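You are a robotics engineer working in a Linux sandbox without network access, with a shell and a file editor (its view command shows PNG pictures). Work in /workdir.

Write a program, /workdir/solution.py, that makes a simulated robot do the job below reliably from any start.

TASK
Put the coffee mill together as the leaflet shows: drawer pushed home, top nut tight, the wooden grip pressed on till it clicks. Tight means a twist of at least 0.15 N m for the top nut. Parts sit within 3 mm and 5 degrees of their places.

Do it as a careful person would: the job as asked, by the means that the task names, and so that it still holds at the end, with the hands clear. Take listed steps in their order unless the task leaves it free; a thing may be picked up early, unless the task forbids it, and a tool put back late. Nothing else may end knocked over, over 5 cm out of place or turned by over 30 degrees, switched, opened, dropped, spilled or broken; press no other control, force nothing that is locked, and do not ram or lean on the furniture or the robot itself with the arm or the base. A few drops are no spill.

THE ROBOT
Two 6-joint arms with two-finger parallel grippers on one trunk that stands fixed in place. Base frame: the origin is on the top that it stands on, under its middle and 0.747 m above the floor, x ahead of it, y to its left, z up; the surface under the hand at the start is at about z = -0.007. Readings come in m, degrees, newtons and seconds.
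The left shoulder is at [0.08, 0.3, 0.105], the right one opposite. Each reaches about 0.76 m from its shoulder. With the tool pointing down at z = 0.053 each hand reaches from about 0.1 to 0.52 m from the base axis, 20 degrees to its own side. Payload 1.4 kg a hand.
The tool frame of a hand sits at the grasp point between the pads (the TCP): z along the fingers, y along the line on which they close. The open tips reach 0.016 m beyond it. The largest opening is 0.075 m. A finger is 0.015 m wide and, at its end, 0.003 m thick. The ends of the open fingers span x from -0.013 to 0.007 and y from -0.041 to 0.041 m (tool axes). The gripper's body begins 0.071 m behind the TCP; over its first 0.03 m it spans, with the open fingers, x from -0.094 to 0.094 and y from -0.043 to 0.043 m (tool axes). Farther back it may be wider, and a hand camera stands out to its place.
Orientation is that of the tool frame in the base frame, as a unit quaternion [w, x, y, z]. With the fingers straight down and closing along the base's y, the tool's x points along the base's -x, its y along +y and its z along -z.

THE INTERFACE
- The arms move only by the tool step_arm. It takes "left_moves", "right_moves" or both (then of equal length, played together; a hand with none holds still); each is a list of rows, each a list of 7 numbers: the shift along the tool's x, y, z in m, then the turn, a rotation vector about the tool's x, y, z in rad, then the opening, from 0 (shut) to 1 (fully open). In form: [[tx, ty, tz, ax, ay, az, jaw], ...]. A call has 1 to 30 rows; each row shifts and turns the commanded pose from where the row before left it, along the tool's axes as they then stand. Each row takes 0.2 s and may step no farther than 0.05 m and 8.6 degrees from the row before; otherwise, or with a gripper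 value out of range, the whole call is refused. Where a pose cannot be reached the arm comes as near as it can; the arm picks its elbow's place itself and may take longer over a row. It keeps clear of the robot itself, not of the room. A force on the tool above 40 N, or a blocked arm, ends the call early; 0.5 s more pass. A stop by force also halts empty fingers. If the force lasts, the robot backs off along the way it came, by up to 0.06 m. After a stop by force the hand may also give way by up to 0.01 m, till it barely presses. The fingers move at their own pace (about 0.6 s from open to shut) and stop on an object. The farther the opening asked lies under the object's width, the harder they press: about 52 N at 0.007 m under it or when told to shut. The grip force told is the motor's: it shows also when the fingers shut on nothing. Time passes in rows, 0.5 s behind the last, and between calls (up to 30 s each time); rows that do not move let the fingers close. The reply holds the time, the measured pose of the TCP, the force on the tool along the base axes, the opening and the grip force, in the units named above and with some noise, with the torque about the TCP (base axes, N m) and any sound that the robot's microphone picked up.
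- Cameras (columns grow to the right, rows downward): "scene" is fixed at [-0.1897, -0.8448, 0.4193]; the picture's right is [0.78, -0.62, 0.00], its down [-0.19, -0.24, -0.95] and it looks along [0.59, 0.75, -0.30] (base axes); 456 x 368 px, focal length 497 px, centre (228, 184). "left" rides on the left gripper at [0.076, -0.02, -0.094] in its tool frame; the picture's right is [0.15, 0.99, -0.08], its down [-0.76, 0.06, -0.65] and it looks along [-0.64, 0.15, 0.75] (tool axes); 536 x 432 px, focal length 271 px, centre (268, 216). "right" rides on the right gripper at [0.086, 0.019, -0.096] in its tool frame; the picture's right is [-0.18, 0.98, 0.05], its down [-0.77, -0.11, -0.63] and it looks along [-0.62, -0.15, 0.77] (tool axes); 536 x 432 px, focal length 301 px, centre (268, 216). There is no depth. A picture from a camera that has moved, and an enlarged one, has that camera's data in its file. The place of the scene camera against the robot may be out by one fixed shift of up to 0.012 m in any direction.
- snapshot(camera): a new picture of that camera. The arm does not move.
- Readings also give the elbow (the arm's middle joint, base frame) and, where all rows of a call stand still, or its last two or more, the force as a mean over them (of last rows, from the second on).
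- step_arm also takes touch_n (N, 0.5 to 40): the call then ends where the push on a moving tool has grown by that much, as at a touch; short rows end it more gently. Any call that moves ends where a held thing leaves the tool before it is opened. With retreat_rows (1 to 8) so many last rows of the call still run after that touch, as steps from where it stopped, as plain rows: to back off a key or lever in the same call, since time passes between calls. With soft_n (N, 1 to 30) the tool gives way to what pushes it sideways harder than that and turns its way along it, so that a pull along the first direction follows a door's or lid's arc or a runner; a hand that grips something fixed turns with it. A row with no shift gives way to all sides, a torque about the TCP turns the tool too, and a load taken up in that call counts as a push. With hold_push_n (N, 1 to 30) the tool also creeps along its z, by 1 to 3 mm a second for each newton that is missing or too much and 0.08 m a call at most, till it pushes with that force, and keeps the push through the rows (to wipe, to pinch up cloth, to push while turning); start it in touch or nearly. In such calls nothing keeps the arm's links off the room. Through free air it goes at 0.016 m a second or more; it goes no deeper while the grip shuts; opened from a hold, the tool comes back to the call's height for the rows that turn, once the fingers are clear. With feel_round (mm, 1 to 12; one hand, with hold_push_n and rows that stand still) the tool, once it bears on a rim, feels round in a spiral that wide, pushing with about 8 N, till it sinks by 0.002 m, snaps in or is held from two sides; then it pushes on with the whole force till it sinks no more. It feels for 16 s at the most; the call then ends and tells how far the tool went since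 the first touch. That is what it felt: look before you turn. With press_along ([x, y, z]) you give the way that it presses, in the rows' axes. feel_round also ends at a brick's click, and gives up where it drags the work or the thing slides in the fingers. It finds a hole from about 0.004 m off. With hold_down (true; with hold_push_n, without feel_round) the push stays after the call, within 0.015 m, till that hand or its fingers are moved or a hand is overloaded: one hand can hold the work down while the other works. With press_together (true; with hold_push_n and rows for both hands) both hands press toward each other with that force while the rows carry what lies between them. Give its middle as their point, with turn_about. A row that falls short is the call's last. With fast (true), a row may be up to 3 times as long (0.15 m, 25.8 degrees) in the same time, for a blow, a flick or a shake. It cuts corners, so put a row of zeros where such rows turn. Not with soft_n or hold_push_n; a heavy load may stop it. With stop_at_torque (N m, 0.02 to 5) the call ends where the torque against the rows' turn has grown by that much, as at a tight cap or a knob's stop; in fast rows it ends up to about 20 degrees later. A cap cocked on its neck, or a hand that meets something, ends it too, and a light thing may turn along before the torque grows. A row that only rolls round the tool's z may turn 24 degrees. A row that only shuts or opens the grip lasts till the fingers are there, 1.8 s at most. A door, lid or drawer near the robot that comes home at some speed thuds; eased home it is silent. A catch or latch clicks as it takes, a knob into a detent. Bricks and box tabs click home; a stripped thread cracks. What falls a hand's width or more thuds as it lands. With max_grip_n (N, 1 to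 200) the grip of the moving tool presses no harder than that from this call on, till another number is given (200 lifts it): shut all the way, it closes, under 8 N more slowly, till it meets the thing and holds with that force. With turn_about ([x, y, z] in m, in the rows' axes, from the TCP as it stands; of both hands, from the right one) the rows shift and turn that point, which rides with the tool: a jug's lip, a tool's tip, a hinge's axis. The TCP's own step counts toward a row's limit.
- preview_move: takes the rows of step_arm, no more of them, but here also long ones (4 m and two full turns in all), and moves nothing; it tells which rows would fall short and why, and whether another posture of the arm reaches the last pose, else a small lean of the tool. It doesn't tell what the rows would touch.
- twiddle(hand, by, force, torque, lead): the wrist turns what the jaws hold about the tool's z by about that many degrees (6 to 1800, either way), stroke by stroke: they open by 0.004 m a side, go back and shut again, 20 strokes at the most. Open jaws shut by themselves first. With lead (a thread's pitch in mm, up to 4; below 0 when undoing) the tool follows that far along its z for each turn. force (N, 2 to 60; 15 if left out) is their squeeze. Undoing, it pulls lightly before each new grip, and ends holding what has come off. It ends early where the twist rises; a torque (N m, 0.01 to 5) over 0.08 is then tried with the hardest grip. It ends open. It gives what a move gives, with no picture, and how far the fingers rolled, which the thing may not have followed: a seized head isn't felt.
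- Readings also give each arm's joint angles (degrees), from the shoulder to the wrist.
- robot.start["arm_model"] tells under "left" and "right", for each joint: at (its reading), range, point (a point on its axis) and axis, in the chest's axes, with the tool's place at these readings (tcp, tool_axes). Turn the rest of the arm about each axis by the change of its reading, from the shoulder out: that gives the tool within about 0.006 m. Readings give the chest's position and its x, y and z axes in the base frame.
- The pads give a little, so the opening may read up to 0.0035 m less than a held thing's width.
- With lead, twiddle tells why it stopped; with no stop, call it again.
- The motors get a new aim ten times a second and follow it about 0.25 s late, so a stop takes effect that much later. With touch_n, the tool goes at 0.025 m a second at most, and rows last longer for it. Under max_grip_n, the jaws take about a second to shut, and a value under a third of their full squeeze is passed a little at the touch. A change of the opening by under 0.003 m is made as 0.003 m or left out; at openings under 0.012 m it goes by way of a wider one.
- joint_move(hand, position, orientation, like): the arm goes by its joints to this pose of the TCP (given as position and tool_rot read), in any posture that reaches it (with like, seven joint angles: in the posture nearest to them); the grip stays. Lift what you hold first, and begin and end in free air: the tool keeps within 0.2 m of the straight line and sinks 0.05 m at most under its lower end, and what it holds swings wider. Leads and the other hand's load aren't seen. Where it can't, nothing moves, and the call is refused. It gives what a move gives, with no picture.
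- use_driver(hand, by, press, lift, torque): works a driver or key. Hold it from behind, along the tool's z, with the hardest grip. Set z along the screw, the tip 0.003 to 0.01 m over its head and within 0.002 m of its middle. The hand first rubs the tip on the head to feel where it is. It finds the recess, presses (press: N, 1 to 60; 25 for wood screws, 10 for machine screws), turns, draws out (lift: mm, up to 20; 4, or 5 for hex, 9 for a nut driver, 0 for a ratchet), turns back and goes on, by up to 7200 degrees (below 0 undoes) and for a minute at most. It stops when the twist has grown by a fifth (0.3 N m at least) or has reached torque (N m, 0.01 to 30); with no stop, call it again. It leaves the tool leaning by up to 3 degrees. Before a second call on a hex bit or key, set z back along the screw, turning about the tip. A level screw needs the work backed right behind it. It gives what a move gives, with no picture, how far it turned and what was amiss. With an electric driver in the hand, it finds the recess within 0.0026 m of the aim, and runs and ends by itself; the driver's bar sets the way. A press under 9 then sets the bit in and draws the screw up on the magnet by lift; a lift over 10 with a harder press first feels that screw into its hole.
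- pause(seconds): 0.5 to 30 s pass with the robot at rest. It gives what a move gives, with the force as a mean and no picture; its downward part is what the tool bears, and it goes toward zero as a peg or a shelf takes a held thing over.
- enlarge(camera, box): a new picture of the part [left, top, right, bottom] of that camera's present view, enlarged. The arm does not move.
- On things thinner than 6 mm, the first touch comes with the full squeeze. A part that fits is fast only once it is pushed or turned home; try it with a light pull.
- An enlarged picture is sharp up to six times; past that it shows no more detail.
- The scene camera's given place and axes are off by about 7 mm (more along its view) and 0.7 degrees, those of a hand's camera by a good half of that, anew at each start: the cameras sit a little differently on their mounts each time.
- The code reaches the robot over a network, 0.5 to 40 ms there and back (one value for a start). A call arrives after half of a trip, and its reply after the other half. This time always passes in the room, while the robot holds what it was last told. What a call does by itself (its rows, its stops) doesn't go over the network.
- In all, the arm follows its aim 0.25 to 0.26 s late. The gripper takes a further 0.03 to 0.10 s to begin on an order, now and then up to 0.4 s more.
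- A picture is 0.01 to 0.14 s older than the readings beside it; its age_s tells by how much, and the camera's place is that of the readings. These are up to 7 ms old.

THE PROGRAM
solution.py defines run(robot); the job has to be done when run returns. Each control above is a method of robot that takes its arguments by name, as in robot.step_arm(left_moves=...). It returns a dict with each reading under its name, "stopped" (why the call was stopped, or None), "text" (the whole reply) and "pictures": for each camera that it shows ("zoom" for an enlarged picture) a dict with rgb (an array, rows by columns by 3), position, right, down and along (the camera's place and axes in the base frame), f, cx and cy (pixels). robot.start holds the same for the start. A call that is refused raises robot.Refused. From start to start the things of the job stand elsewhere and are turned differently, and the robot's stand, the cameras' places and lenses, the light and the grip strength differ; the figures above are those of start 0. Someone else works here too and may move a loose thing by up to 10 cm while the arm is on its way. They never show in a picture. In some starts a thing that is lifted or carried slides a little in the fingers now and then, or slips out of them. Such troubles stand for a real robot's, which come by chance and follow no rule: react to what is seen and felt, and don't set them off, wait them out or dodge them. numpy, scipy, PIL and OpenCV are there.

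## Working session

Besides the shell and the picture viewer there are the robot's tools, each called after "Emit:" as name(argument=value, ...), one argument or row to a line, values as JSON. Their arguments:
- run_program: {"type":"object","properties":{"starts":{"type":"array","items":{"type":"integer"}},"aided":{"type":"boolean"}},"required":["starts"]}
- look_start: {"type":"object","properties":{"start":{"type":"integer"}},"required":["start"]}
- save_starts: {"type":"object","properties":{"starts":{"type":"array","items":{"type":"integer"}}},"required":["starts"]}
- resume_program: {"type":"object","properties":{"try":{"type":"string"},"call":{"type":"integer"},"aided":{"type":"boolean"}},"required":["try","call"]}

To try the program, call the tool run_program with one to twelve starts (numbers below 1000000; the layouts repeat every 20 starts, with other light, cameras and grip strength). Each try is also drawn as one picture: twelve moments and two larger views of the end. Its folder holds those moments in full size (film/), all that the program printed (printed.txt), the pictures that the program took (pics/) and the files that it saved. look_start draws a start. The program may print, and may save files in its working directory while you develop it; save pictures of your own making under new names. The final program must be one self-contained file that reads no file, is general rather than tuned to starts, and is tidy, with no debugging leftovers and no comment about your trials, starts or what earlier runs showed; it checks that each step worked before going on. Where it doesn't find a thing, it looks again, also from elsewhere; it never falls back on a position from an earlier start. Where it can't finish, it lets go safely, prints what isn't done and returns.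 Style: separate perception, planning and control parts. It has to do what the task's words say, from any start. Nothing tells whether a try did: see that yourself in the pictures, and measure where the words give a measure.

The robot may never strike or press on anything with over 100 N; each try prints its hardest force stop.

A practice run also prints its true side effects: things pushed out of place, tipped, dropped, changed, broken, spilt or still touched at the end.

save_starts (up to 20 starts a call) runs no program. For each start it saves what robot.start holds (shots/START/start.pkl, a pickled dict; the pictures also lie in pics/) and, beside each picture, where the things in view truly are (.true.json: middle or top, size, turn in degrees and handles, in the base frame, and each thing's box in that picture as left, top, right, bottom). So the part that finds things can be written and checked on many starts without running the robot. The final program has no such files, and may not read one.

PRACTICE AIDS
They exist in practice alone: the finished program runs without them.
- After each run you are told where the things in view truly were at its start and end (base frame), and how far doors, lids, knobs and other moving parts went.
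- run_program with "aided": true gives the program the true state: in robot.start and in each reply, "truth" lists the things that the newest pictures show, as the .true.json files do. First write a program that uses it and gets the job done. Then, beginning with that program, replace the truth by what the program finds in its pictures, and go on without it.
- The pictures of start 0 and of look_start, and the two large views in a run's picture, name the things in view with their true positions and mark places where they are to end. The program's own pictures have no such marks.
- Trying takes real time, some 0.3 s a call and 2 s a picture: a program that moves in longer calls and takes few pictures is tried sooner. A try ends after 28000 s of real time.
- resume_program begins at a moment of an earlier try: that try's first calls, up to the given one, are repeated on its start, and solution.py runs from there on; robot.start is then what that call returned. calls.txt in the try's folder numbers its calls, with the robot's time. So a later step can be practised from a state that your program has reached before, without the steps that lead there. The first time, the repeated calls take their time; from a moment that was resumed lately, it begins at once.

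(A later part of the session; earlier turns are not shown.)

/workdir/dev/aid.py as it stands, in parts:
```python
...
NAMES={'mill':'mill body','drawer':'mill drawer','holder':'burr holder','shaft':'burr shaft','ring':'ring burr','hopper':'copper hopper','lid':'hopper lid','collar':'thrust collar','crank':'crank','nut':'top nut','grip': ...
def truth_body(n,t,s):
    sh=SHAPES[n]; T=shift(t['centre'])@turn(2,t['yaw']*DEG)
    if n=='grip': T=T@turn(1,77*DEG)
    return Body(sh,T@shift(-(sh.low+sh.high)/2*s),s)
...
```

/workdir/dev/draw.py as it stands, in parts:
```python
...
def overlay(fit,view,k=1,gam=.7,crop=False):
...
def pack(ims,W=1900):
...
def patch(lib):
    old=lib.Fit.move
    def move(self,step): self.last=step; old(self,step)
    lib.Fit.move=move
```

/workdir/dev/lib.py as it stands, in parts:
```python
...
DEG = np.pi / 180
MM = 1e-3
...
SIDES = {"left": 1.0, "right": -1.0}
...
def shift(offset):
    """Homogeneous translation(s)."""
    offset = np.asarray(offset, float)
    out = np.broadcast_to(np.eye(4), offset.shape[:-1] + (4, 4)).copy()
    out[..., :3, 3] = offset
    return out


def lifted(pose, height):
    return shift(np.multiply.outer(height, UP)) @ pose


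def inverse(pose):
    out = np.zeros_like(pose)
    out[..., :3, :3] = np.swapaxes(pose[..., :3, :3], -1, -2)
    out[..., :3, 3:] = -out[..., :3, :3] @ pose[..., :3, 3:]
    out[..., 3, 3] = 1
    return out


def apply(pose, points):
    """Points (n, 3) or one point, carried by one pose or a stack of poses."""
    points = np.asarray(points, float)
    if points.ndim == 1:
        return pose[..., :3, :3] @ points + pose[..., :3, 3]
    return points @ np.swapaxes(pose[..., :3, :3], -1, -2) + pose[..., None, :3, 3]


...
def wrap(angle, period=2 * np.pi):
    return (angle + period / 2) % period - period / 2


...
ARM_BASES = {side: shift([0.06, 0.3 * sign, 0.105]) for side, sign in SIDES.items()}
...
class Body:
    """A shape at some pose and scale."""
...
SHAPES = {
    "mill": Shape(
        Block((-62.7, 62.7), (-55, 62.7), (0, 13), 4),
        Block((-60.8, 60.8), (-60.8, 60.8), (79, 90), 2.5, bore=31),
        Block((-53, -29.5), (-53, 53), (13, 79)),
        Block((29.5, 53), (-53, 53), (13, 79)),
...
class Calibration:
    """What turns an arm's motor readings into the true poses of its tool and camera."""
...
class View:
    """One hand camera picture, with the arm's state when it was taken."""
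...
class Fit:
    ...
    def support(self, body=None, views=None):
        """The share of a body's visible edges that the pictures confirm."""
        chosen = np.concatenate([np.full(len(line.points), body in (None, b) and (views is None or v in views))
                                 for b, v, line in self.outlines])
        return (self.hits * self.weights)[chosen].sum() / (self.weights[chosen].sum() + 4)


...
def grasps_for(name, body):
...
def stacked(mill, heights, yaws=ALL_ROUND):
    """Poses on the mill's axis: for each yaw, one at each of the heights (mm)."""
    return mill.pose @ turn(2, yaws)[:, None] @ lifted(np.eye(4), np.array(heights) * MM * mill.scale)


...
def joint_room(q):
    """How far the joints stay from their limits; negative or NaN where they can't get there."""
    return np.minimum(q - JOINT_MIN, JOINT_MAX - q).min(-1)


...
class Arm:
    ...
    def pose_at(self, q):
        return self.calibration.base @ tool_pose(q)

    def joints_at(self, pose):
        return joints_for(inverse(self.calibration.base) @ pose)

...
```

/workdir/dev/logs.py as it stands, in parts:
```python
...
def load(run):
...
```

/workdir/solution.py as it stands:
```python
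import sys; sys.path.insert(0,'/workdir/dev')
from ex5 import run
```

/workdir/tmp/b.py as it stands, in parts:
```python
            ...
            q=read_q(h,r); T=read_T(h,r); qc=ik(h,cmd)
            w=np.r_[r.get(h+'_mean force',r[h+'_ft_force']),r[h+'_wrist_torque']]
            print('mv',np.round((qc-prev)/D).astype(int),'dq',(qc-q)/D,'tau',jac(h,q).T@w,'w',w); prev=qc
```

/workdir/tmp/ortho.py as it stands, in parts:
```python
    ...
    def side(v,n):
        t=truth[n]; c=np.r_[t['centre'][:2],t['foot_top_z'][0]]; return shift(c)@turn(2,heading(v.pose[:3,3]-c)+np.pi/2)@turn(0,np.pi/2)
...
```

```bash
cd /workdir && cat build.py py dev/aid.py dev/draw.py dev/logs.py dev/ex4.py dev/ex5.py tmp/g.py tmp/mont.py
```

```text
"""build.py -> dev/lib.py (with #DBG lines); build.py final -> solution.py without them."""
import glob,sys,re
text='\n\n'.join(open(f).read().rstrip('\n')+'\n' for f in sorted(glob.glob('/workdir/src/*.py')))
open('/workdir/dev/lib.py','w').write(text+'\n\ndef dbg(*a,**k): pass\n\n\ndef dbg_fit(*a,**k): pass\n\n\ndef dbg_state(*a,**k): pass\n')
if sys.argv[1:]==['final']:
    open('/workdir/solution.py','w').write(''.join(l for l in text.splitlines(True) if '#DBG' not in l))
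#!/bin/bash
PYTHONPATH=/workdir/dev:$PYTHONPATH exec python3 "$@"
"""dev only: initial guesses from the truth"""
import lib,time
from lib import *
NAMES={'mill':'mill body','drawer':'mill drawer','holder':'burr holder','shaft':'burr shaft','ring':'ring burr','hopper':'copper hopper','lid':'hopper lid','collar':'thrust collar','crank':'crank','nut':'top nut','grip':'crank grip'}
def truth_body(n,t,s):
    sh=SHAPES[n]; T=shift(t['centre'])@turn(2,t['yaw']*DEG)
    if n=='grip': T=T@turn(1,77*DEG)
    return Body(sh,T@shift(-(sh.low+sh.high)/2*s),s)
class BoxRoom:
    def __init__(self,truth,P):
        H=np.zeros((100,180))
        X,Y=np.meshgrid(np.arange(100)*.01-.15,np.arange(180)*.01-.9,indexing='ij')
        for k,t in truth.items():
            if t['name'] in NAMES.values() or t['name']=='leaflet': continue
            c,s=np.cos(t['yaw']*DEG),np.sin(t['yaw']*DEG); dx,dy=X-t['centre'][0],Y-t['centre'][1]
            m=(abs(c*dx+s*dy)<t['size'][0]/2+.003)&(abs(c*dy-s*dx)<t['size'][1]/2+.003); H[m]=np.maximum(H[m],t['foot_top_z'][1]+.005)
        for k,t in truth.items():
            if t['name']=='leaflet':
                c,s=np.cos(t['yaw']*DEG),np.sin(t['yaw']*DEG); dx,dy=X-t['centre'][0],Y-t['centre'][1]; u=(c*dy-s*dx)/t['size'][1]+.5
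                m=(abs(c*dx+s*dy)<t['size'][0]/2)&(u>0)&(u<1); H[m]=np.maximum(H[m],u[m]*t['foot_top_z'][1]+.01)
        self.D=ndimage.distance_transform_edt(np.arange(60)*.01>=H[...,None])*.01-.005
    def distance(self,p):
        return ndimage.map_coordinates(self.D,np.moveaxis((p+[.15,.9,0])/.01,-1,0),order=1,mode='nearest')
def find(scene,views,truth,P):
    for n,N in NAMES.items():
        best=None
        for a in (np.arange(8)*45*DEG if n=='grip' else [0]):
            t=dict(truth[N]); t['yaw']+=a/DEG; b=truth_body(n,t,1.)
            vs=sorted([v for v in views if v.contains(v.project(b.corners().mean(0))[0],10)],key=lambda v:norm(v.pose[:3,3]-b.pose[:3,3]))[:10]
            F=Fit([b],vs,[Freedom([b],spread(6,3,0,20 if n=='grip' else 2),b.corners().mean(0))],scale_spread=.015*(n=='mill')).run()
            if best is None or F.support()>best[0]: best=F.support(),b
        scene.parts[n]=best[1]; lib.dbg('found',n,'%.2f'%best[0],best[1].pose[:3,3]/MM,level=2)
    for b in scene.parts.values(): b.scale=scene.parts['mill'].scale
    scene.room=BoxRoom(truth,P)
import cv2,numpy as np
def overlay(fit,view,k=1,gam=.7,crop=False):
    im=(255*(view.rgb/255)**gam).astype(np.uint8); im=cv2.resize(im,None,fx=k,fy=k,interpolation=cv2.INTER_CUBIC); i=0; allp=[]
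    for b,v,l in fit.outlines:
        n=len(l.points)
        if v is view:
            import lib
            e=b.shape.edges
            st=getattr(fit,'last',None)
            px=l.pixels+l.normals*((fit.slopes[i:i+n]@st)[:,None] if st is not None else 0); allp.append(px)
            for p,h in zip((px+.5)*k-.5,fit.hits[i:i+n]): cv2.circle(im,(int(p[0]*16),int(p[1]*16)),14,(0,255,0) if h>.5 else (255,0,255),-1,cv2.LINE_AA,4)
        i+=n
    if crop and allp:
        p=np.vstack(allp)*k; a=np.maximum(p.min(0)-15,0).astype(int); b=(p.max(0)+15).astype(int); im=im[a[1]:b[1],a[0]:b[0]]
    return im
def pack(ims,W=1900):
    rows=[[]]
    for i in ims:
        if rows[-1] and sum(j.shape[1] for j in rows[-1])+i.shape[1]>W: rows.append([])
        rows[-1].append(i)
    out=[]
    for r in rows:
        h=max(i.shape[0] for i in r); out.append(np.hstack([np.pad(i,((0,h-i.shape[0]),(0,0),(0,0))) for i in r]))
    W=max(a.shape[1] for a in out)
    return np.vstack([np.pad(a,((0,0),(0,W-a.shape[1]),(0,0))) for a in out])
def patch(lib):
    old=lib.Fit.move
    def move(self,step): self.last=step; old(self,step)
    lib.Fit.move=move
import sys,pickle,time; sys.path.insert(0,'/workdir/dev')
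import lib
from lib import *
from kin import read_T,read_q,cam_T
np.set_printoptions(precision=2,suppress=True,linewidth=200)
def load(run):
    log=pickle.load(open(f'/workdir/runs/{run}/log.pkl','rb')); st=log[0][2]; V=[]
    cal={h:Calibration(h,ARM_BASES[h],inverse(read_T(h,st))@cam_T(st['pictures'][h])) for h in SIDES}
    rd=lambda h,r:(joints_for(inverse(ARM_BASES[h])@read_T(h,r))+read_q(h,r))/2
    q={h:rd(h,st) for h in SIDES}; play={h:np.zeros(6) for h in SIDES}; gap={h:.075 for h in SIDES}; truth={}
    for h in SIDES: V.append(View(st['pictures'][h],cal[h],q[h],play[h],gap[h])); V[-1].tag='start'
    for n,k,r in log:
        for t in r.get('truth',[]): truth.setdefault(t['name'] if t['name'] not in('tube cap','leaflet') else (t['name'],*t['centre']),t)
        if n=='step_arm':
            for h in SIDES:
                new=rd(h,r); play[h]=np.clip(play[h]+(new-q[h])/BACKLASH*(abs(new-q[h])>.2*DEG),-1,1); q[h]=new; gap[h]=r[h+'_grip_width']
        if n in('snapshot','enlarge') and k['camera'] in SIDES:
            h=k['camera']; V.append(View(r['pictures'][h if n=='snapshot' else 'zoom'],cal[h],q[h],play[h],gap[h])); V[-1].tag=r.get('tag'); V[-1].zoom=n=='enlarge'
    return V,cal,truth,log
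import pickle,sys
from lib import *
from kin import read_T,read_q
SURVEY=np.array([[0,0,80,75,0,0],[40, -25, 100, 80, 15, 80], [35, -25, 110, 80, -50, 100], [5, -10, 105, 75, -40, 105], [5, -30, 115, 75, -60, 100], [-50, -20, 65, 80, -30, 105], [-65, -20, 110, 75, -60, 75], [-25,-10,95,45,0,0],[60, -15, 95, 75, 10, -65], [50, -20, 75, 80, -5, -105], [45, -35, 110, 75, -5, -110], [55, -30, 105, 80, 20, -90], [40, -10, 95, 75, 40, -95], [50, 15, 70, 75, 45, -105], [40, -5, 45, 75, 60, -105], [-5, 10, 75, 80, 50, -100], [-5, -15, 90, 80, 60, -100], [-20, -35, 110, 75, 50, -100], [-25, -25, 100, 80, 15, -105], [15, -35, 120, 80, 30, -105], [50, -35, 125, 65, 60, -90], [45, 0, 100, 40, 50, -100]])*DEG
def run(robot):
    log=[('start',{},robot.start)]
    def call(n,tag=None,**k):
        r=getattr(robot,n)(**k); r['tag']=tag; log.append((n,k,r)); return r
    st=robot.start
    cmd={h:read_T(h,st) for h in SIDES}
    def goq(qs,jaw=0,tag=None,rest=1):
        n=1
        while True:
            s=np.linspace(0,1,n+1); s=s*s*(3-2*s); R={}
            for h,q in qs.items():
                q0=joints_for(h,cmd[h]); Ts=tool_pose(h,q0+(q-q0)*s[:,None])
                R[h]=[[*to_twist(inverse(A)@B),jaw] for A,B in zip(Ts,Ts[1:])]+[[0,0,0,0,0,0,jaw]]*rest
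            a=np.concatenate(list(R.values()))
            if norm(a[:,:3],axis=1).max()<0.049 and norm(a[:,3:6],axis=1).max()<8.5*DEG: break
            n+=1
        for i in range(0,n+rest,30):
            r=call('step_arm',tag,**{h+'_moves':[[float(x) for x in w] for w in R[h][i:i+30]] for h in qs})
            if r['stopped'] or 'reach' in r['text']: print(r['stopped'],[l for l in r['text'].split('\n') if 'reach' in l])
        for h in qs: cmd[h]=tool_pose(h,qs[h])
        return r
    goq({h:joints_for(h,lifted(cmd[h],0.035)@turn(1,-4*DEG)) for h in SIDES},jaw=1,rest=0)
    for k,q in enumerate(SURVEY):
        goq({'left':q,'right':q*[-1,1,1,1,-1,-1]},jaw=int(k<2),tag='survey')
        for h in SIDES: call('snapshot','survey',camera=h)
    pickle.dump(log,open('log.pkl','wb'))
import pickle
from lib import *
from kin import read_T,read_q
def run(robot):
    st=robot.start; log={}
    rd=lambda h,r:(joints_for(inverse(ARM_BASES[h])@read_T(h,r))+read_q(h,r))/2
    aim={h:rd(h,st) for h in SIDES}
    Q={'left':np.array([-40,5,85,75,10,30])*DEG,'right':np.array([-30,25,60,60,-10,-40])*DEG}
    def go(offs,tag,rest=0):
        R={}
        for h in SIDES:
            qs=Q[h]+np.array(offs)*DEG if offs is not None else np.linspace(aim[h],Q[h],16)[1:]
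            Ts=tool_pose(np.vstack([aim[h],qs])); R[h+'_moves']=[[*map(float,to_twist(inverse(A)@B)),1] for A,B in zip(Ts,Ts[1:])]+[[0,0,0,0,0,0,1]]*rest; aim[h]=qs[-1]
        r=robot.step_arm(**R,fast=tag=='dither'); log.setdefault(tag,[]).append([[(aim[h]-Q[h])/DEG,(rd(h,r)-Q[h])/DEG,(np.r_[r[h+'_position'],0,0,r['t']]-np.r_[(ARM_BASES[h]@tool_pose(Q[h]))[:3,3],0,0,0])] for h in SIDES])
    o=np.array([1,1,-1,1,1,1.]); d=o*[.42,.9,.85,.75,.75,.5]
    go(None,'go'); go([-2*o],'go'); go([-o,0*o],'tiny')
    for k in range(10): go([o*k*.002],'tiny')
    for k in range(36): go([o*k*.04],'slow')
    go([-2*o],'go');go([-o,0*o],'go'); go([-d],'pulse')
    for k in range(30): go([o*(k*.05-.2),-d],'pulse')
    rng=np.random.default_rng(0)
    for k in range(10):
        go([rng.normal(size=6)*1.5,0*o],'go'); go([(d+a*o)*(-1)**i for i,a in enumerate(np.linspace(1.2,-.2,20))]+[0*o],'dither')
    for k in range(10):
        go([-1.5*o,-3*o,-4*o],'go'); go([-3*o,-2*o,-o,0*o],'run',1)
    pickle.dump(log,open('log.pkl','wb'))
from logs import *
import aid
lib.dbg=lambda *a,level=1:print(*a) if level<2 else 0
for s in (6,8,13,16,1,9):
    V,cal,truth,P=pickle.load(open(f'tmp/cal_009_start{s}.pkl','rb')); t=time.time()
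    S=Scene(); aid.find(S,V,truth,P); t1=time.time(); S.level(V,cal.values()); print(s,t1-t,time.time()-t1)
    A=np.array([b.pose[:2,3] for n,b in S.parts.items() if n!='grip']); B=np.array([aid.truth_body(n,truth[aid.NAMES[n]],b.scale).pose[:2,3] for n,b in S.parts.items() if n!='grip'])
    a,b=(A-A.mean(0))@[1,1j],(B-B.mean(0))@[1,1j]; r=(a*b.conj()).sum()/(abs(b)**2).sum(); print('   scale %.4f'%abs(r),abs(a-r/abs(r)*b)/MM)
    for v in V: v.cache={}
    pickle.dump((S,V,cal,truth,P),open(f'tmp/scene_{s}.pkl','wb'))
print([t for t in truth.values() if t['name']=='leaflet'])
import sys
from PIL import Image, ImageDraw
import os
out=sys.argv[1]; cols=int(sys.argv[2]); fs=sys.argv[3:]
sc=float(os.environ.get('SC',1))
ims=[Image.open(f).convert('RGB') for f in fs]
if sc!=1: ims=[i.resize((int(i.width*sc),int(i.height*sc)),Image.LANCZOS) for i in ims]
g=float(os.environ.get('GAM',1))
if g!=1: ims=[i.point(lambda v:255*(v/255)**g) for i in ims]
w=max(i.width for i in ims); h=max(i.height for i in ims)
M=Image.new('RGB',(w*cols,h*((len(ims)+cols-1)//cols)))
for k,(i,f) in enumerate(zip(ims,fs)):
    ImageDraw.Draw(i).text((3,3),os.path.basename(f)[:-4],fill='yellow'); M.paste(i,((k%cols)*w,(k//cols)*h))
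M.save(out)
```

View /workdir/start0/pics/000_scene.png

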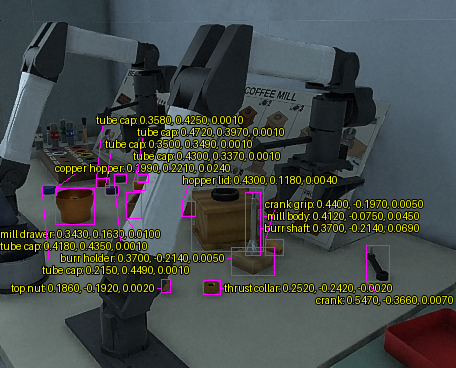

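```bash
cd /workdir && ls runs runs/009_start6/pics | head -90; ls runs/006_start6/pics | wc -l
```

```text
runs:
002_start1
003_start2
004_start2
005_start2
005_start6
006_start6
008_start13
009_start1
009_start13
009_start16
009_start6
009_start8
009_start9
010_start13
010_start6
011_start6
012_start6
013_start6
014_start6

runs/009_start6/pics:
000_left.json
000_left.png
000_right.json
000_right.png
000_scene.json
000_scene.png
003_left.json
003_left.png
004_right.json
004_right.png
006_left.json
006_left.png
007_right.json
007_right.png
010_left.json
010_left.png
011_right.json
011_right.png
013_left.json
013_left.png
014_right.json
014_right.png
016_left.json
016_left.png
017_right.json
017_right.png
020_left.json
020_left.png
021_right.json
021_right.png
023_left.json
023_left.png
024_right.json
024_right.png
027_left.json
027_left.png
028_right.json
028_right.png
031_left.json
031_left.png
032_right.json
032_right.png
034_left.json
034_left.png
035_right.json
035_right.png
037_left.json
037_left.png
038_right.json
038_right.png
041_left.json
041_left.png
042_right.json
042_right.png
044_left.json
044_left.png
045_right.json
045_right.png
047_left.json
047_left.png
048_right.json
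048_right.png
051_left.json
051_left.png
052_right.json
052_right.png
054_left.json
054_left.png
144
```

```bash
cd /workdir && ./py - <<'E'
import pickle,numpy as np
T=pickle.load(open('tmp/truths.pkl','rb'))
import aid
for s in range(20):
    t=T[s]
    if isinstance(t,list): t={x['name']:x for x in t}
    print(s,' '.join(f"{n[:3]}({t[N]['centre'][0]:.2f},{t[N]['centre'][1]:.2f}"+(f",{t[N]['yaw']:.0f})" if n in('mill','drawer') else ')') if N in t else n+'?' for n,N in aid.NAMES.items() if n!='holder'))
E
```

```text
0 mil(0.41,-0.07,159) dra(0.34,0.16,-42) sha(0.37,-0.21) ring? hop(0.20,0.22) lid(0.43,0.12) col(0.25,-0.24) cra(0.55,-0.37) nut(0.19,-0.19) gri(0.44,-0.20)
1 mil(0.35,-0.07,-78) dra(0.25,0.11,-87) sha(0.39,-0.21) rin(0.11,-0.15) hop(0.34,0.21) lid(0.41,0.08) col(0.01,-0.12) cra(0.24,-0.16) nut(0.19,-0.22) gri(0.18,0.00)
2 mil(0.38,-0.05,-95) dra(0.26,0.17,95) sha(0.48,-0.20) rin(0.55,-0.31) hop(0.49,0.30) lid(0.40,0.15) col(0.25,0.09) cra(0.28,-0.33) nut(0.29,-0.25) gri(0.33,-0.17)
3 mil(0.40,0.01,-122) dra(0.41,0.20,-109) sha(0.42,-0.13) rin(0.24,-0.17) hop(0.24,0.30) lid(0.31,-0.12) collar? cra(0.33,-0.32) nut(0.40,-0.25) gri(0.36,-0.21)
4 mil(0.23,-0.10,3) dra(0.26,0.08,-67) sha(0.42,-0.19) rin(0.28,-0.29) hop(0.39,0.24) lid(0.42,0.00) col(0.41,-0.27) cra(0.46,-0.41) nut(0.34,-0.27) gri(0.34,-0.18)
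5 mil(0.33,-0.03,118) dra(0.27,0.22,64) sha(0.47,-0.11) rin(0.26,-0.25) hop(0.27,0.36) lid(0.37,0.16) col(0.48,-0.23) cra(0.36,-0.29) nut(0.16,-0.15) grip?
6 mil(0.41,-0.06,104) dra(0.29,0.07,104) sha(0.44,-0.18) rin(0.29,-0.12) hop(0.42,0.23) lid(0.43,0.08) col(0.23,-0.13) cra(0.35,-0.30) nut(0.20,-0.23) gri(0.13,-0.16)
7 mil(0.31,0.00,113) dra(0.21,0.17,-102) sha(0.49,-0.17) rin(0.39,0.22) hop(0.29,0.34) lid(0.52,0.35) col(0.59,-0.25) cra(0.46,-0.31) nut? gri(0.32,-0.12)
8 mil(0.24,-0.31,-89) dra(0.19,0.01,127) sha(0.38,-0.35) rin(0.32,-0.55) hop(0.38,-0.03) lid(0.30,-0.13) col(0.40,-0.26) cra(0.08,-0.58) nut(0.18,-0.48) gri(0.39,-0.43)
9 mil(0.40,0.08,-85) dra(0.47,0.38,150) sha(0.34,-0.17) rin(0.38,-0.36) hop(0.33,0.24) lid(0.15,0.06) col(0.17,-0.20) cra(0.31,-0.08) nut(0.22,-0.18) gri(0.49,-0.27)
10 mil(0.22,-0.03,34) dra(0.44,0.10,75) sha(0.41,-0.22) rin(0.25,-0.26) hop(0.35,0.27) lid(0.41,-0.05) col(0.37,-0.43) cra(0.44,-0.39) nut(0.37,-0.10) gri(0.41,-0.13)
11 mil(0.45,0.02,155) dra(0.22,0.27,-37) sha(0.47,-0.12) rin(0.36,-0.35) hop(0.20,0.12) lid(0.41,0.18) col(0.37,-0.21) cra(0.61,-0.27) nut(0.42,-0.18) gri(0.32,-0.12)
12 mil(0.40,-0.04,-92) dra(0.15,0.06,-176) sha(0.38,-0.26) rin(0.36,-0.39) hop(0.41,0.25) lid(0.38,0.11) col(0.30,0.00) cra(0.26,-0.14) nut(0.36,-0.15) gri(0.52,-0.32)
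13 mil(0.42,-0.06,22) dra(0.19,0.07,-143) sha(0.40,-0.20) rin(0.26,-0.25) hop(0.39,0.25) lid(0.42,0.13) col(0.47,-0.23) cra(0.51,-0.32) nut(0.33,-0.14) gri(0.37,-0.29)
14 mil(0.36,0.01,169) dra(0.48,0.15,-36) sha(0.44,-0.21) rin(0.36,-0.12) hop(0.64,0.24) lid(0.30,0.18) col(0.44,-0.13) cra(0.25,-0.18) nut(0.26,0.00) gri(0.34,-0.30)
15 mil(0.33,-0.07,-100) dra(0.12,-0.08,-57) sha(0.28,-0.21) rin(0.42,-0.31) hop(0.41,0.19) lid(0.32,0.10) collar? cra(0.17,-0.27) nut(0.38,-0.18) gri(0.26,-0.32)
16 mil(0.36,0.20,83) dra(0.19,0.18,0) sha(0.41,0.03) rin(0.33,0.02) hop(0.21,0.36) lid(0.37,0.32) col(0.38,-0.12) cra(0.35,-0.23) nut(0.20,0.08) gri(0.31,-0.10)
17 mil(0.41,0.04,-12) dra(0.25,0.09,84) sha(0.45,-0.15) rin(0.25,-0.01) hop(0.23,0.19) lid(0.37,0.24) col(0.30,-0.11) cra(0.53,-0.34) nut(0.39,-0.30) gri(0.29,-0.18)
18 mil(0.39,0.04,43) drawer? sha(0.43,-0.17) rin(0.42,-0.09) hop(0.55,0.29) lid(0.40,0.25) col(0.51,-0.37) cra(0.38,-0.37) nut(0.34,-0.26) gri(0.29,-0.11)
19 mil(0.41,0.11,152) dra(0.21,0.06,177) sha(0.33,-0.16) rin(0.34,-0.26) hop(0.19,0.24) lid(0.34,0.26) col(0.12,-0.20) cra(0.33,-0.04) nut(0.48,-0.27) gri(0.40,-0.23)
```

```bash
cd /workdir && SC=0.6 GAM=0.7 python3 tmp/mont.py tmp/m.png 6 $(ls runs/009_start6/pics/*right.png | head -24)
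```

```text
(no output)
```

View /workdir/tmp/m.png

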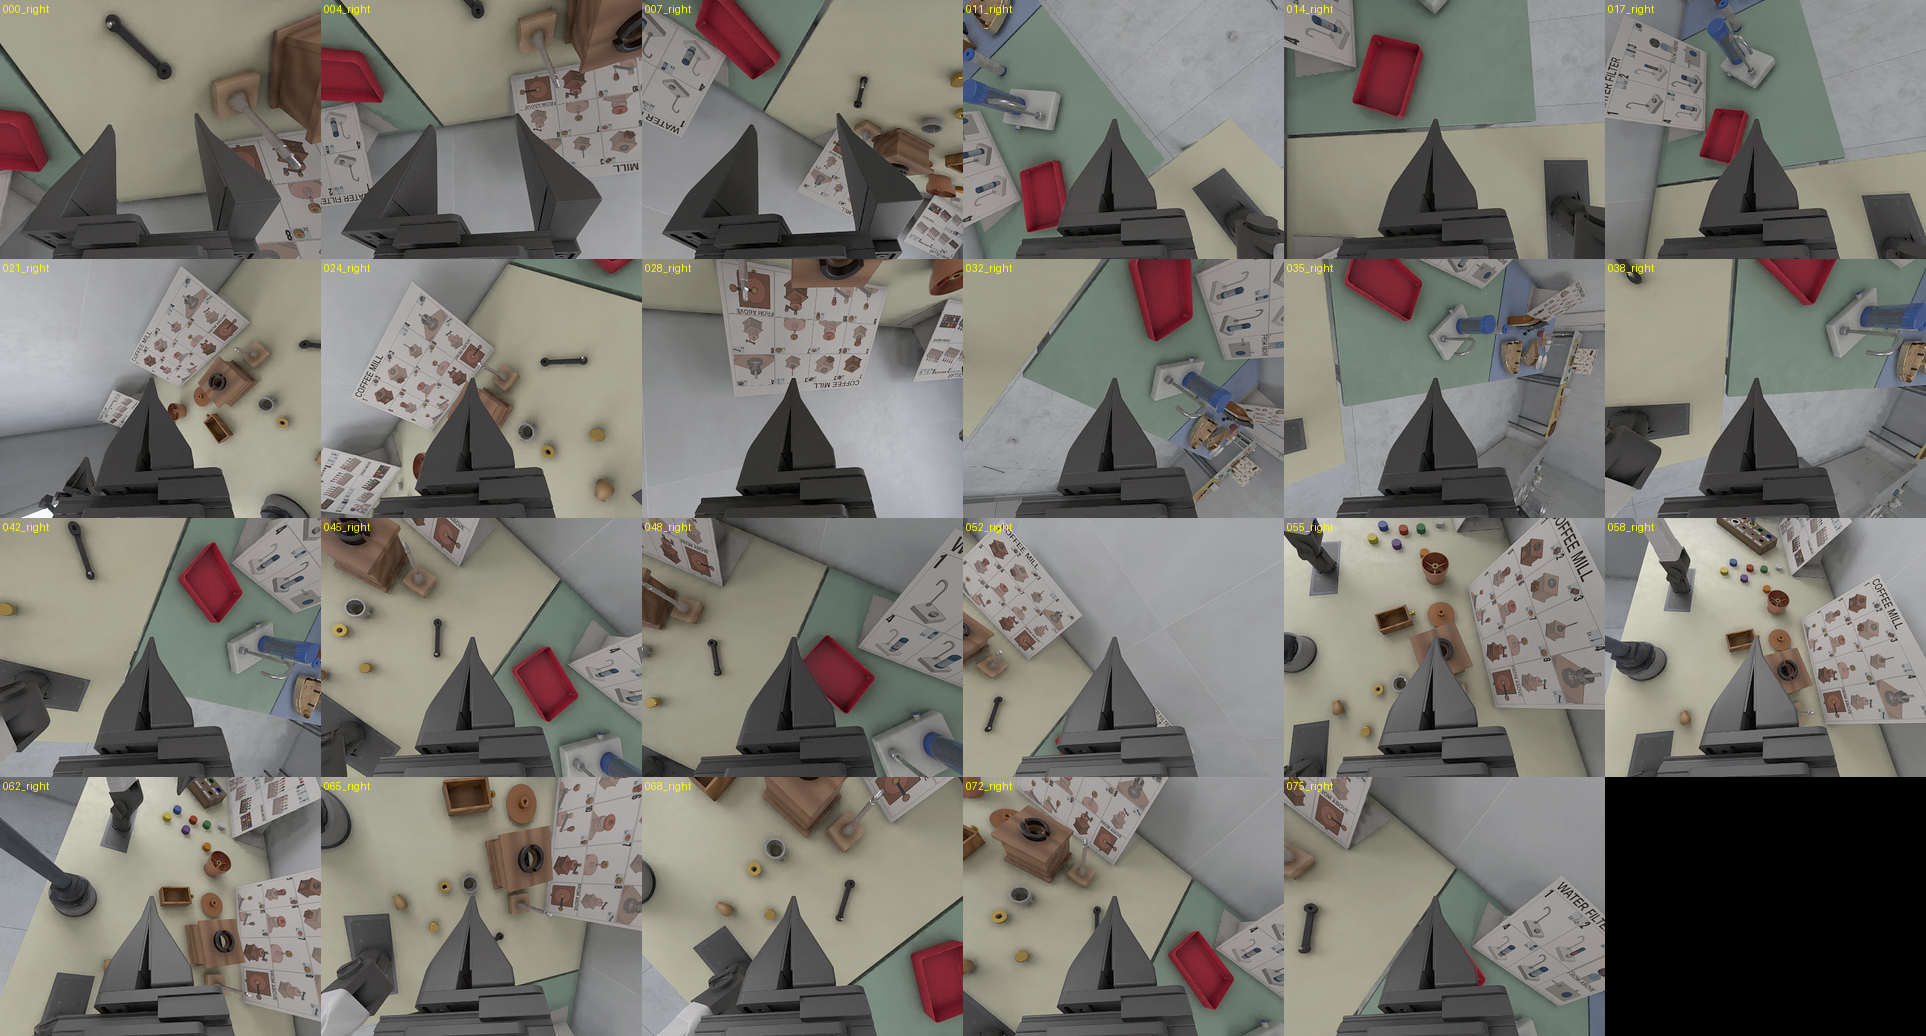

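```bash
cd /workdir && head -8 runs/009_start6/calls.txt && python3 build.py && cat > tmp/p1.py <<'E'
from logs import *
class A(Arm):
    def __init__(s,side,cal):
        s.side=side; s.calibration=cal; s.read=np.array([0,-20,100,75,0,0])*DEG; s.play=np.zeros(6); s.gap=.075; s.load=None
arms=[A(h,Calibration(h,lifted(ARM_BASES[h],.007),shift([.08,0,-.095]))) for h in SIDES]
a=arms[1]
H={'shaft':(118,62),'ring':(210,90),'hopper':(210,90),'lid':(210,145),'collar':(212,167),'nut':(212,191)}
for n,hs in H.items():
    b=Body(SHAPES[n],np.eye(4)); G=grasps_for(n,b)
    pitch=np.round(np.arcsin(-G.tools[:,2,0])/DEG)
    print(n)
    for r in np.arange(.28,.6,.04):
        mill=Body(None,shift([.06+r,-.3,0]))
        q=a.joints_at(stacked(mill,hs,np.zeros(1))[:,:,None]@G.tools)
        room=np.nan_to_num(joint_room(q).min(1)[0]/DEG,nan=-99)
        print('  %.2f'%r,' '.join('%d:%d'%(p,room[pitch==p].max()) for p in np.unique(pitch)))
E
./py tmp/p1.py
```

```text
1 0.8 s step_arm
2 2.3 s step_arm
3 2.3 s snapshot
4 2.3 s snapshot
5 4.7 s step_arm
6 4.7 s snapshot
7 4.7 s snapshot
8 8.0 s step_arm
shaft
  0.28 -30:5 -20:0 -10:-4 0:-9 10:0 20:10 30:21 40:32 50:42 60:39
  0.32 -30:5 -20:1 -10:-4 0:-10 10:-2 20:10 30:22 40:35 50:47 60:42
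  0.36 -30:6 -20:0 -10:-5 0:-12 10:-7 20:8 30:22 40:37 50:51 60:48
  0.40 -30:5 -20:-1 -10:-8 0:-18 10:-99 20:4 30:21 40:37 50:52 60:52
  0.44 -30:2 -20:-7 -10:-11 0:-99 10:-99 20:-99 30:18 40:36 50:53 60:57
  0.48 -30:-4 -20:-8 -10:-44 0:-99 10:-99 20:-99 30:9 40:33 50:52 60:65
  0.52 -30:-9 -20:-27 -10:-99 0:-99 10:-99 20:-99 30:-99 40:27 50:49 60:69
  0.56 -30:-27 -20:-99 -10:-99 0:-99 10:-99 20:-99 30:-99 40:-99 50:44 60:66
ring
  0.28 -30:5 -25:2 -20:0 -15:-1 -10:-4 -5:-8 0:-12 5:-9 10:-3 15:1 20:7 25:12 30:18 35:24
  0.32 -30:2 -25:0 -20:-1 -15:-4 -10:-6 -5:-8 0:-13 5:-13 10:-6 15:0 20:6 25:13 30:19 35:26
  0.36 -30:3 -25:0 -20:-2 -15:-5 -10:-7 -5:-10 0:-16 5:-22 10:-12 15:-3 20:4 25:12 30:19 35:27
  0.40 -30:2 -25:-1 -20:-5 -15:-7 -10:-8 -5:-15 0:-23 5:-99 10:-99 15:-99 20:0 25:9 30:18 35:26
  0.44 -30:-1 -25:-6 -20:-7 -15:-8 -10:-16 -5:-27 0:-99 5:-99 10:-99 15:-99 20:-99 25:1 30:14 35:24
  0.48 -30:-8 -25:-8 -20:-8 -15:-26 -10:-99 -5:-99 0:-99 5:-99 10:-99 15:-99 20:-99 25:-99 30:-99 35:18
  0.52 -30:-9 -25:-26 -20:-44 -15:-99 -10:-99 -5:-99 0:-99 5:-99 10:-99 15:-99 20:-99 25:-99 30:-99 35:-99
  0.56 -30:-27 -25:-61 -20:-99 -15:-99 -10:-99 -5:-99 0:-99 5:-99 10:-99 15:-99 20:-99 25:-99 30:-99 35:-99
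hopper
  0.28 -30:0 -25:-3 -20:-6 -15:-9 -10:-13 -5:-17 0:-21 5:-19 10:-14 15:-8 20:-2 25:3 30:9 35:15
  0.32 -30:1 -25:-2 -20:-7 -15:-9 -10:-12 -5:-17 0:-22 5:-22 10:-17 15:-10 20:-3 25:3 30:10 35:17
  0.36 -30:1 -25:-3 -20:-8 -15:-11 -10:-13 -5:-18 0:-24 5:-29 10:-26 15:-16 20:-6 25:1 30:9 35:17
  0.40 -30:-1 -25:-6 -20:-10 -15:-11 -10:-15 -5:-23 0:-99 5:-99 10:-99 15:-99 20:-99 25:-3 30:7 35:16
  0.44 -30:-5 -25:-10 -20:-11 -15:-14 -10:-25 -5:-99 0:-99 5:-99 10:-99 15:-99 20:-99 25:-99 30:-1 35:12
  0.48 -30:-11 -25:-11 -20:-14 -15:-99 -10:-99 -5:-99 0:-99 5:-99 10:-99 15:-99 20:-99 25:-99 30:-99 35:-99
  0.52 -30:-12 -25:-31 -20:-99 -15:-99 -10:-99 -5:-99 0:-99 5:-99 10:-99 15:-99 20:-99 25:-99 30:-99 35:-99
  0.56 -30:-49 -25:-99 -20:-99 -15:-99 -10:-99 -5:-99 0:-99 5:-99 10:-99 15:-99 20:-99 25:-99 30:-99 35:-99
lid
  0.28 -30:5 -25:2 -20:0 -15:-1 -10:-4 -5:-7 0:-11 5:-9 10:-3 15:2 20:7 25:13 30:18 35:24
  0.32 -30:3 -25:0 -20:-1 -15:-4 -10:-6 -5:-8 0:-12 5:-12 10:-5 15:0 20:7 25:13 30:20 35:26
  0.36 -30:3 -25:0 -20:-2 -15:-5 -10:-7 -5:-9 0:-15 5:-21 10:-11 15:-2 20:5 25:13 30:20 35:27
  0.40 -30:2 -25:0 -20:-4 -15:-7 -10:-8 -5:-14 0:-22 5:-45 10:-99 15:-13 20:0 25:10 30:18 35:26
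  0.44 -30:0 -25:-5 -20:-7 -15:-8 -10:-15 -5:-27 0:-99 5:-99 10:-99 15:-99 20:-99 25:2 30:14 35:24
  0.48 -30:-8 -25:-8 -20:-8 -15:-26 -10:-99 -5:-99 0:-99 5:-99 10:-99 15:-99 20:-99 25:-99 30:-99 35:19
  0.52 -30:-9 -25:-26 -20:-44 -15:-99 -10:-99 -5:-99 0:-99 5:-99 10:-99 15:-99 20:-99 25:-99 30:-99 35:-99
  0.56 -30:-27 -25:-61 -20:-99 -15:-99 -10:-99 -5:-99 0:-99 5:-99 10:-99 15:-99 20:-99 25:-99 30:-99 35:-99
collar
  0.28 -30:5 -25:2 -20:0 -15:-1 -10:-4 -5:-7 0:-10 5:-7 10:-1 15:3 20:9 25:14 30:20 35:25
  0.32 -30:4 -25:2 -20:0 -15:-2 -10:-5 -5:-8 0:-10 5:-10 10:-3 15:2 20:9 25:15 30:21 35:28
  0.36 -30:5 -25:2 -20:0 -15:-3 -10:-6 -5:-9 0:-13 5:-18 10:-9 15:0 20:7 25:14 30:21 35:29
  0.40 -30:4 -25:1 -20:-2 -15:-6 -10:-8 -5:-12 0:-19 5:-29 10:-99 15:-9 20:2 25:12 30:20 35:28
  0.44 -30:1 -25:-3 -20:-7 -15:-8 -10:-12 -5:-27 0:-99 5:-99 10:-99 15:-99 20:-99 25:5 30:16 35:26
  0.48 -30:-6 -25:-8 -20:-8 -15:-26 -10:-44 -5:-99 0:-99 5:-99 10:-99 15:-99 20:-99 25:-99 30:7 35:21
  0.52 -30:-9 -25:-26 -20:-44 -15:-99 -10:-99 -5:-99 0:-99 5:-99 10:-99 15:-99 20:-99 25:-99 30:-99 35:-99
  0.56 -30:-27 -25:-44 -20:-99 -15:-99 -10:-99 -5:-99 0:-99 5:-99 10:-99 15:-99 20:-99 25:-99 30:-99 35:-99
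nut
  0.28 -30:5 -25:2 -20:0 -15:-1 -10:-4 -5:-7 0:-10 5:-8 10:-2 15:3 20:8 25:14 30:19 35:25
  0.32 -30:3 -25:1 -20:0 -15:-3 -10:-5 -5:-8 0:-11 5:-11 10:-4 15:1 20:8 25:14 30:21 35:27
  0.36 -30:4 -25:1 -20:-1 -15:-4 -10:-7 -5:-9 0:-14 5:-19 10:-10 15:-1 20:6 25:13 30:21 35:28
  0.40 -30:3 -25:0 -20:-3 -15:-7 -10:-8 -5:-13 0:-20 5:-31 10:-99 15:-10 20:1 25:11 30:19 35:27
  0.44 -30:0 -25:-4 -20:-7 -15:-8 -10:-14 -5:-27 0:-99 5:-99 10:-99 15:-99 20:-99 25:4 30:15 35:25
  0.48 -30:-8 -25:-8 -20:-8 -15:-26 -10:-61 -5:-99 0:-99 5:-99 10:-99 15:-99 20:-99 25:-99 30:4 35:20
  0.52 -30:-9 -25:-26 -20:-44 -15:-99 -10:-99 -5:-99 0:-99 5:-99 10:-99 15:-99 20:-99 25:-99 30:-99 35:-99
  0.56 -30:-27 -25:-44 -20:-99 -15:-99 -10:-99 -5:-99 0:-99 5:-99 10:-99 15:-99 20:-99 25:-99 30:-99 35:-99
```

```bash
cd /workdir && cat > dev/harness.py <<'E'
"""dev only: logging, overlays, checkpoints"""
import sys,os,pickle,time,traceback,copy,glob
import lib,draw,aid
from lib import *
np.set_printoptions(precision=1,suppress=True,linewidth=200)
class Proxy:
    def __init__(s,robot,n=0): s.r=robot; s.n=n; s.start=robot.start; s.Refused=robot.Refused; s.truth={}; s.t=0; s.last=robot.start; s.note(robot.start)
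    def note(s,r):
        s.t=r.get('t',s.t)
        for t in r.get('truth',[]): s.truth[t['name'] if t['name'] not in('tube cap','leaflet') else (t['name'],*np.round(t['centre'],2))]=t
    def __getattr__(s,name):
        if name.startswith('__'): raise AttributeError(name)
        def f(**k):
            s.n+=1
            r=getattr(s.r,name)(**k); s.note(r); s.last=r
            odd=[l for l in r['text'].split('\n') if l.strip() and not l.startswith(('t:','left_','right_','chest','truth'))]
            if name not in('snapshot','enlarge') and odd and odd!=['Done.']: dbg('TEXT',' | '.join(odd)[:400],level=2)
            return r
        return f
P=None; LOG=None; NFIT=[0]; KEEP=os.environ.get('KEEP',1)
def fmt(x): return '%.2f'%x if isinstance(x,(float,np.floating)) else str(x)
def dbg(*a,level=1):
    line='%d %.0fs '%(P.n,P.t)+' '.join(map(fmt,a))
    LOG.write(line+'\n'); LOG.flush()
    if level<1: print(line)
def dbg_state(rig,paths):
    for arm,p in paths.items():
        r=rig.reply; T=arm.tool
        dbg('  ',arm.side[0],'at',T[:3,3]/MM,'miss',(T[:3,3]-arm.pose_at(p[-1])[:3,3])/MM,'dq',(arm.q-p[-1])/DEG,'F',np.array(r[arm.side+'_ft_force']),'gap %.1f'%(arm.gap/MM),level=3)
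def name_of(b): return next((n for n,s in SHAPES.items() if s is b.shape),'x')
def dbg_fit(fit):
    NFIT[0]+=1; tag='f%04d_%d_%s'%(P.n,NFIT[0],'_'.join(name_of(b) for b in fit.bodies[:2]))
    dbg('fit',tag,' '.join('%s %.2f'%(name_of(b),fit.support(b)) for b in fit.bodies),'|',*[(fit.state*fit.spread)[6*k:6*k+6]/[MM,MM,MM,DEG,DEG,DEG] for k in range(min(4,len(fit.freedoms)))],level=2)
    if len(fit.views)<=5:
        cv2.imwrite(tag+'.jpg',draw.pack([draw.overlay(fit,v) for v in fit.views],1700)[...,::-1],[cv2.IMWRITE_JPEG_QUALITY,90])
class Pk(pickle.Pickler):
    def persistent_id(s,o):
        if isinstance(o,Proxy): return 'robot'
        if isinstance(o,Shape): return next((n for n,x in SHAPES.items() if x is o),None)
class Un(pickle.Unpickler):
    def persistent_load(s,i): return P if i=='robot' else SHAPES[i]
def _vs(self): return {**self.__dict__,'cache':{}}
lib.View.__getstate__=_vs
def dbg_mark(job,name):
    dbg('MARK',name,level=1)
    Pk(open('ck_%04d.pkl'%P.n,'wb')).dump((job,P.truth,{k:v for k,v in P.start.items()}))
def rel(name,ref='mill'):
    """true pose of a part against the mill, from the truth (mm, deg)"""
    if not P.truth: return ''
    t,m=P.truth[aid.NAMES[name]],P.truth[aid.NAMES[ref]]; M=aid.truth_body(ref,m,m['size'][2]/.103)
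    return 'TRUE %s c=%s yaw %.0f tilt %.0f z %s'%(name,apply(inverse(M.pose),t['centre'])/MM,wrap(t['yaw']-m['yaw'],360),t.get('tilt',0),(np.array(t['foot_top_z'])-m['foot_top_z'][0])/MM)
def begin(robot,resume=None):
    global P,LOG
    P=Proxy(robot,resume[1] if resume else 0); LOG=open('log.txt','w')
    lib.dbg,lib.dbg_fit,lib.dbg_state,lib.dbg_mark,lib.dbg_true=dbg,dbg_fit,dbg_state,dbg_mark,rel
    if not hasattr(lib,'_patched'): draw.patch(lib); lib._patched=1
    if resume:
        job,P.truth,P.start=Un(open(glob.glob('/workdir/runs/%03d*/ck_%04d.pkl'%resume if isinstance(resume[0],int) else '/workdir/runs/%s/ck_%04d.pkl'%resume)[0],'rb')).load()
        return P,job
    return P,None
E
sed -i "s/def dbg_state(\*a,\*\*k): pass\\\\n'/def dbg_state(*a,**k): pass\\\\ndef dbg_mark(*a,**k): pass\\\\ndef dbg_true(*a,**k): return str()\\\\n'/" build.py && cat build.py && ./py - <<'E'
import pickle
log=pickle.load(open('/workdir/runs/009_start6/log.pkl','rb'))
print(log[1][2]['text'][:900]); print(log[3][2]['text'][:300]); print(log[3][2]['truth'][:2])
E
```

```text
"""build.py -> dev/lib.py (with #DBG lines); build.py final -> solution.py without them."""
import glob,sys,re
text='\n\n'.join(open(f).read().rstrip('\n')+'\n' for f in sorted(glob.glob('/workdir/src/*.py')))
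open('/workdir/dev/lib.py','w').write(text+'\n\ndef dbg(*a,**k): pass\n\n\ndef dbg_fit(*a,**k): pass\n\n\ndef dbg_state(*a,**k): pass\ndef dbg_mark(*a,**k): pass\ndef dbg_true(*a,**k): return str()\n')
if sys.argv[1:]==['final']:
    open('/workdir/solution.py','w').write(''.join(l for l in text.splitlines(True) if '#DBG' not in l))
t: 0.8
left_position: [0.4002, 0.2932, 0.1382]
left_tool_rot: [0.019, -0.002, 1.0, -0.007]
left_ft_force: [-0.3, 0.2, -3.1]
left_wrist_torque: [0.0, -0.07, 0.03]
left_grip_width: 0.075
left_gripper_force: 0.1
left_joint angles: [0.6, 23.3, 0.0, 73.0, 81.4, 89.2, 0.8]
left_elbow: [0.185, 0.299, 0.3469]
right_position: [0.398, -0.2939, 0.1448]
right_tool_rot: [0.015, 0.002, 1.0, 0.007]
right_ft_force: [0.1, 0.3, -2.4]
right_wrist_torque: [0.0, -0.05, 0.0]
right_grip_width: 0.075
right_gripper_force: 0.0
right_joint angles: [0.6, 23.6, 0.0, 71.2, 83.5, 89.3, 0.8]
right_elbow: [0.1861, -0.299, 0.3469]
left joints allow a turn about the tool's z of: [120.0, -120.0]
right joints allow a turn about the tool's z of: [120.0, -120.0]
chest position: [-0.0, -0.0, 0.105]
chest axes: [[1.0, 0.0, 0.0], [0.0, 1.0, 0.0], [0.0, 0.0, 1.0]]
taken
[{'name': 'mill body', 'centre': [0.405, -0.061, 0.05], 'size': [0.126, 0.124, 0.103], 'yaw': 104.0, 'tilt': 0, 'foot_top_z': [-0.001, 0.102]}, {'name': 'mill drawer', 'centre': [0.291, 0.072, 0.016], 'size': [0.057, 0.114, 0.035], 'yaw': 104.0, 'tilt': 0, 'foot_top_z': [-0.001, 0.034]}]
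```

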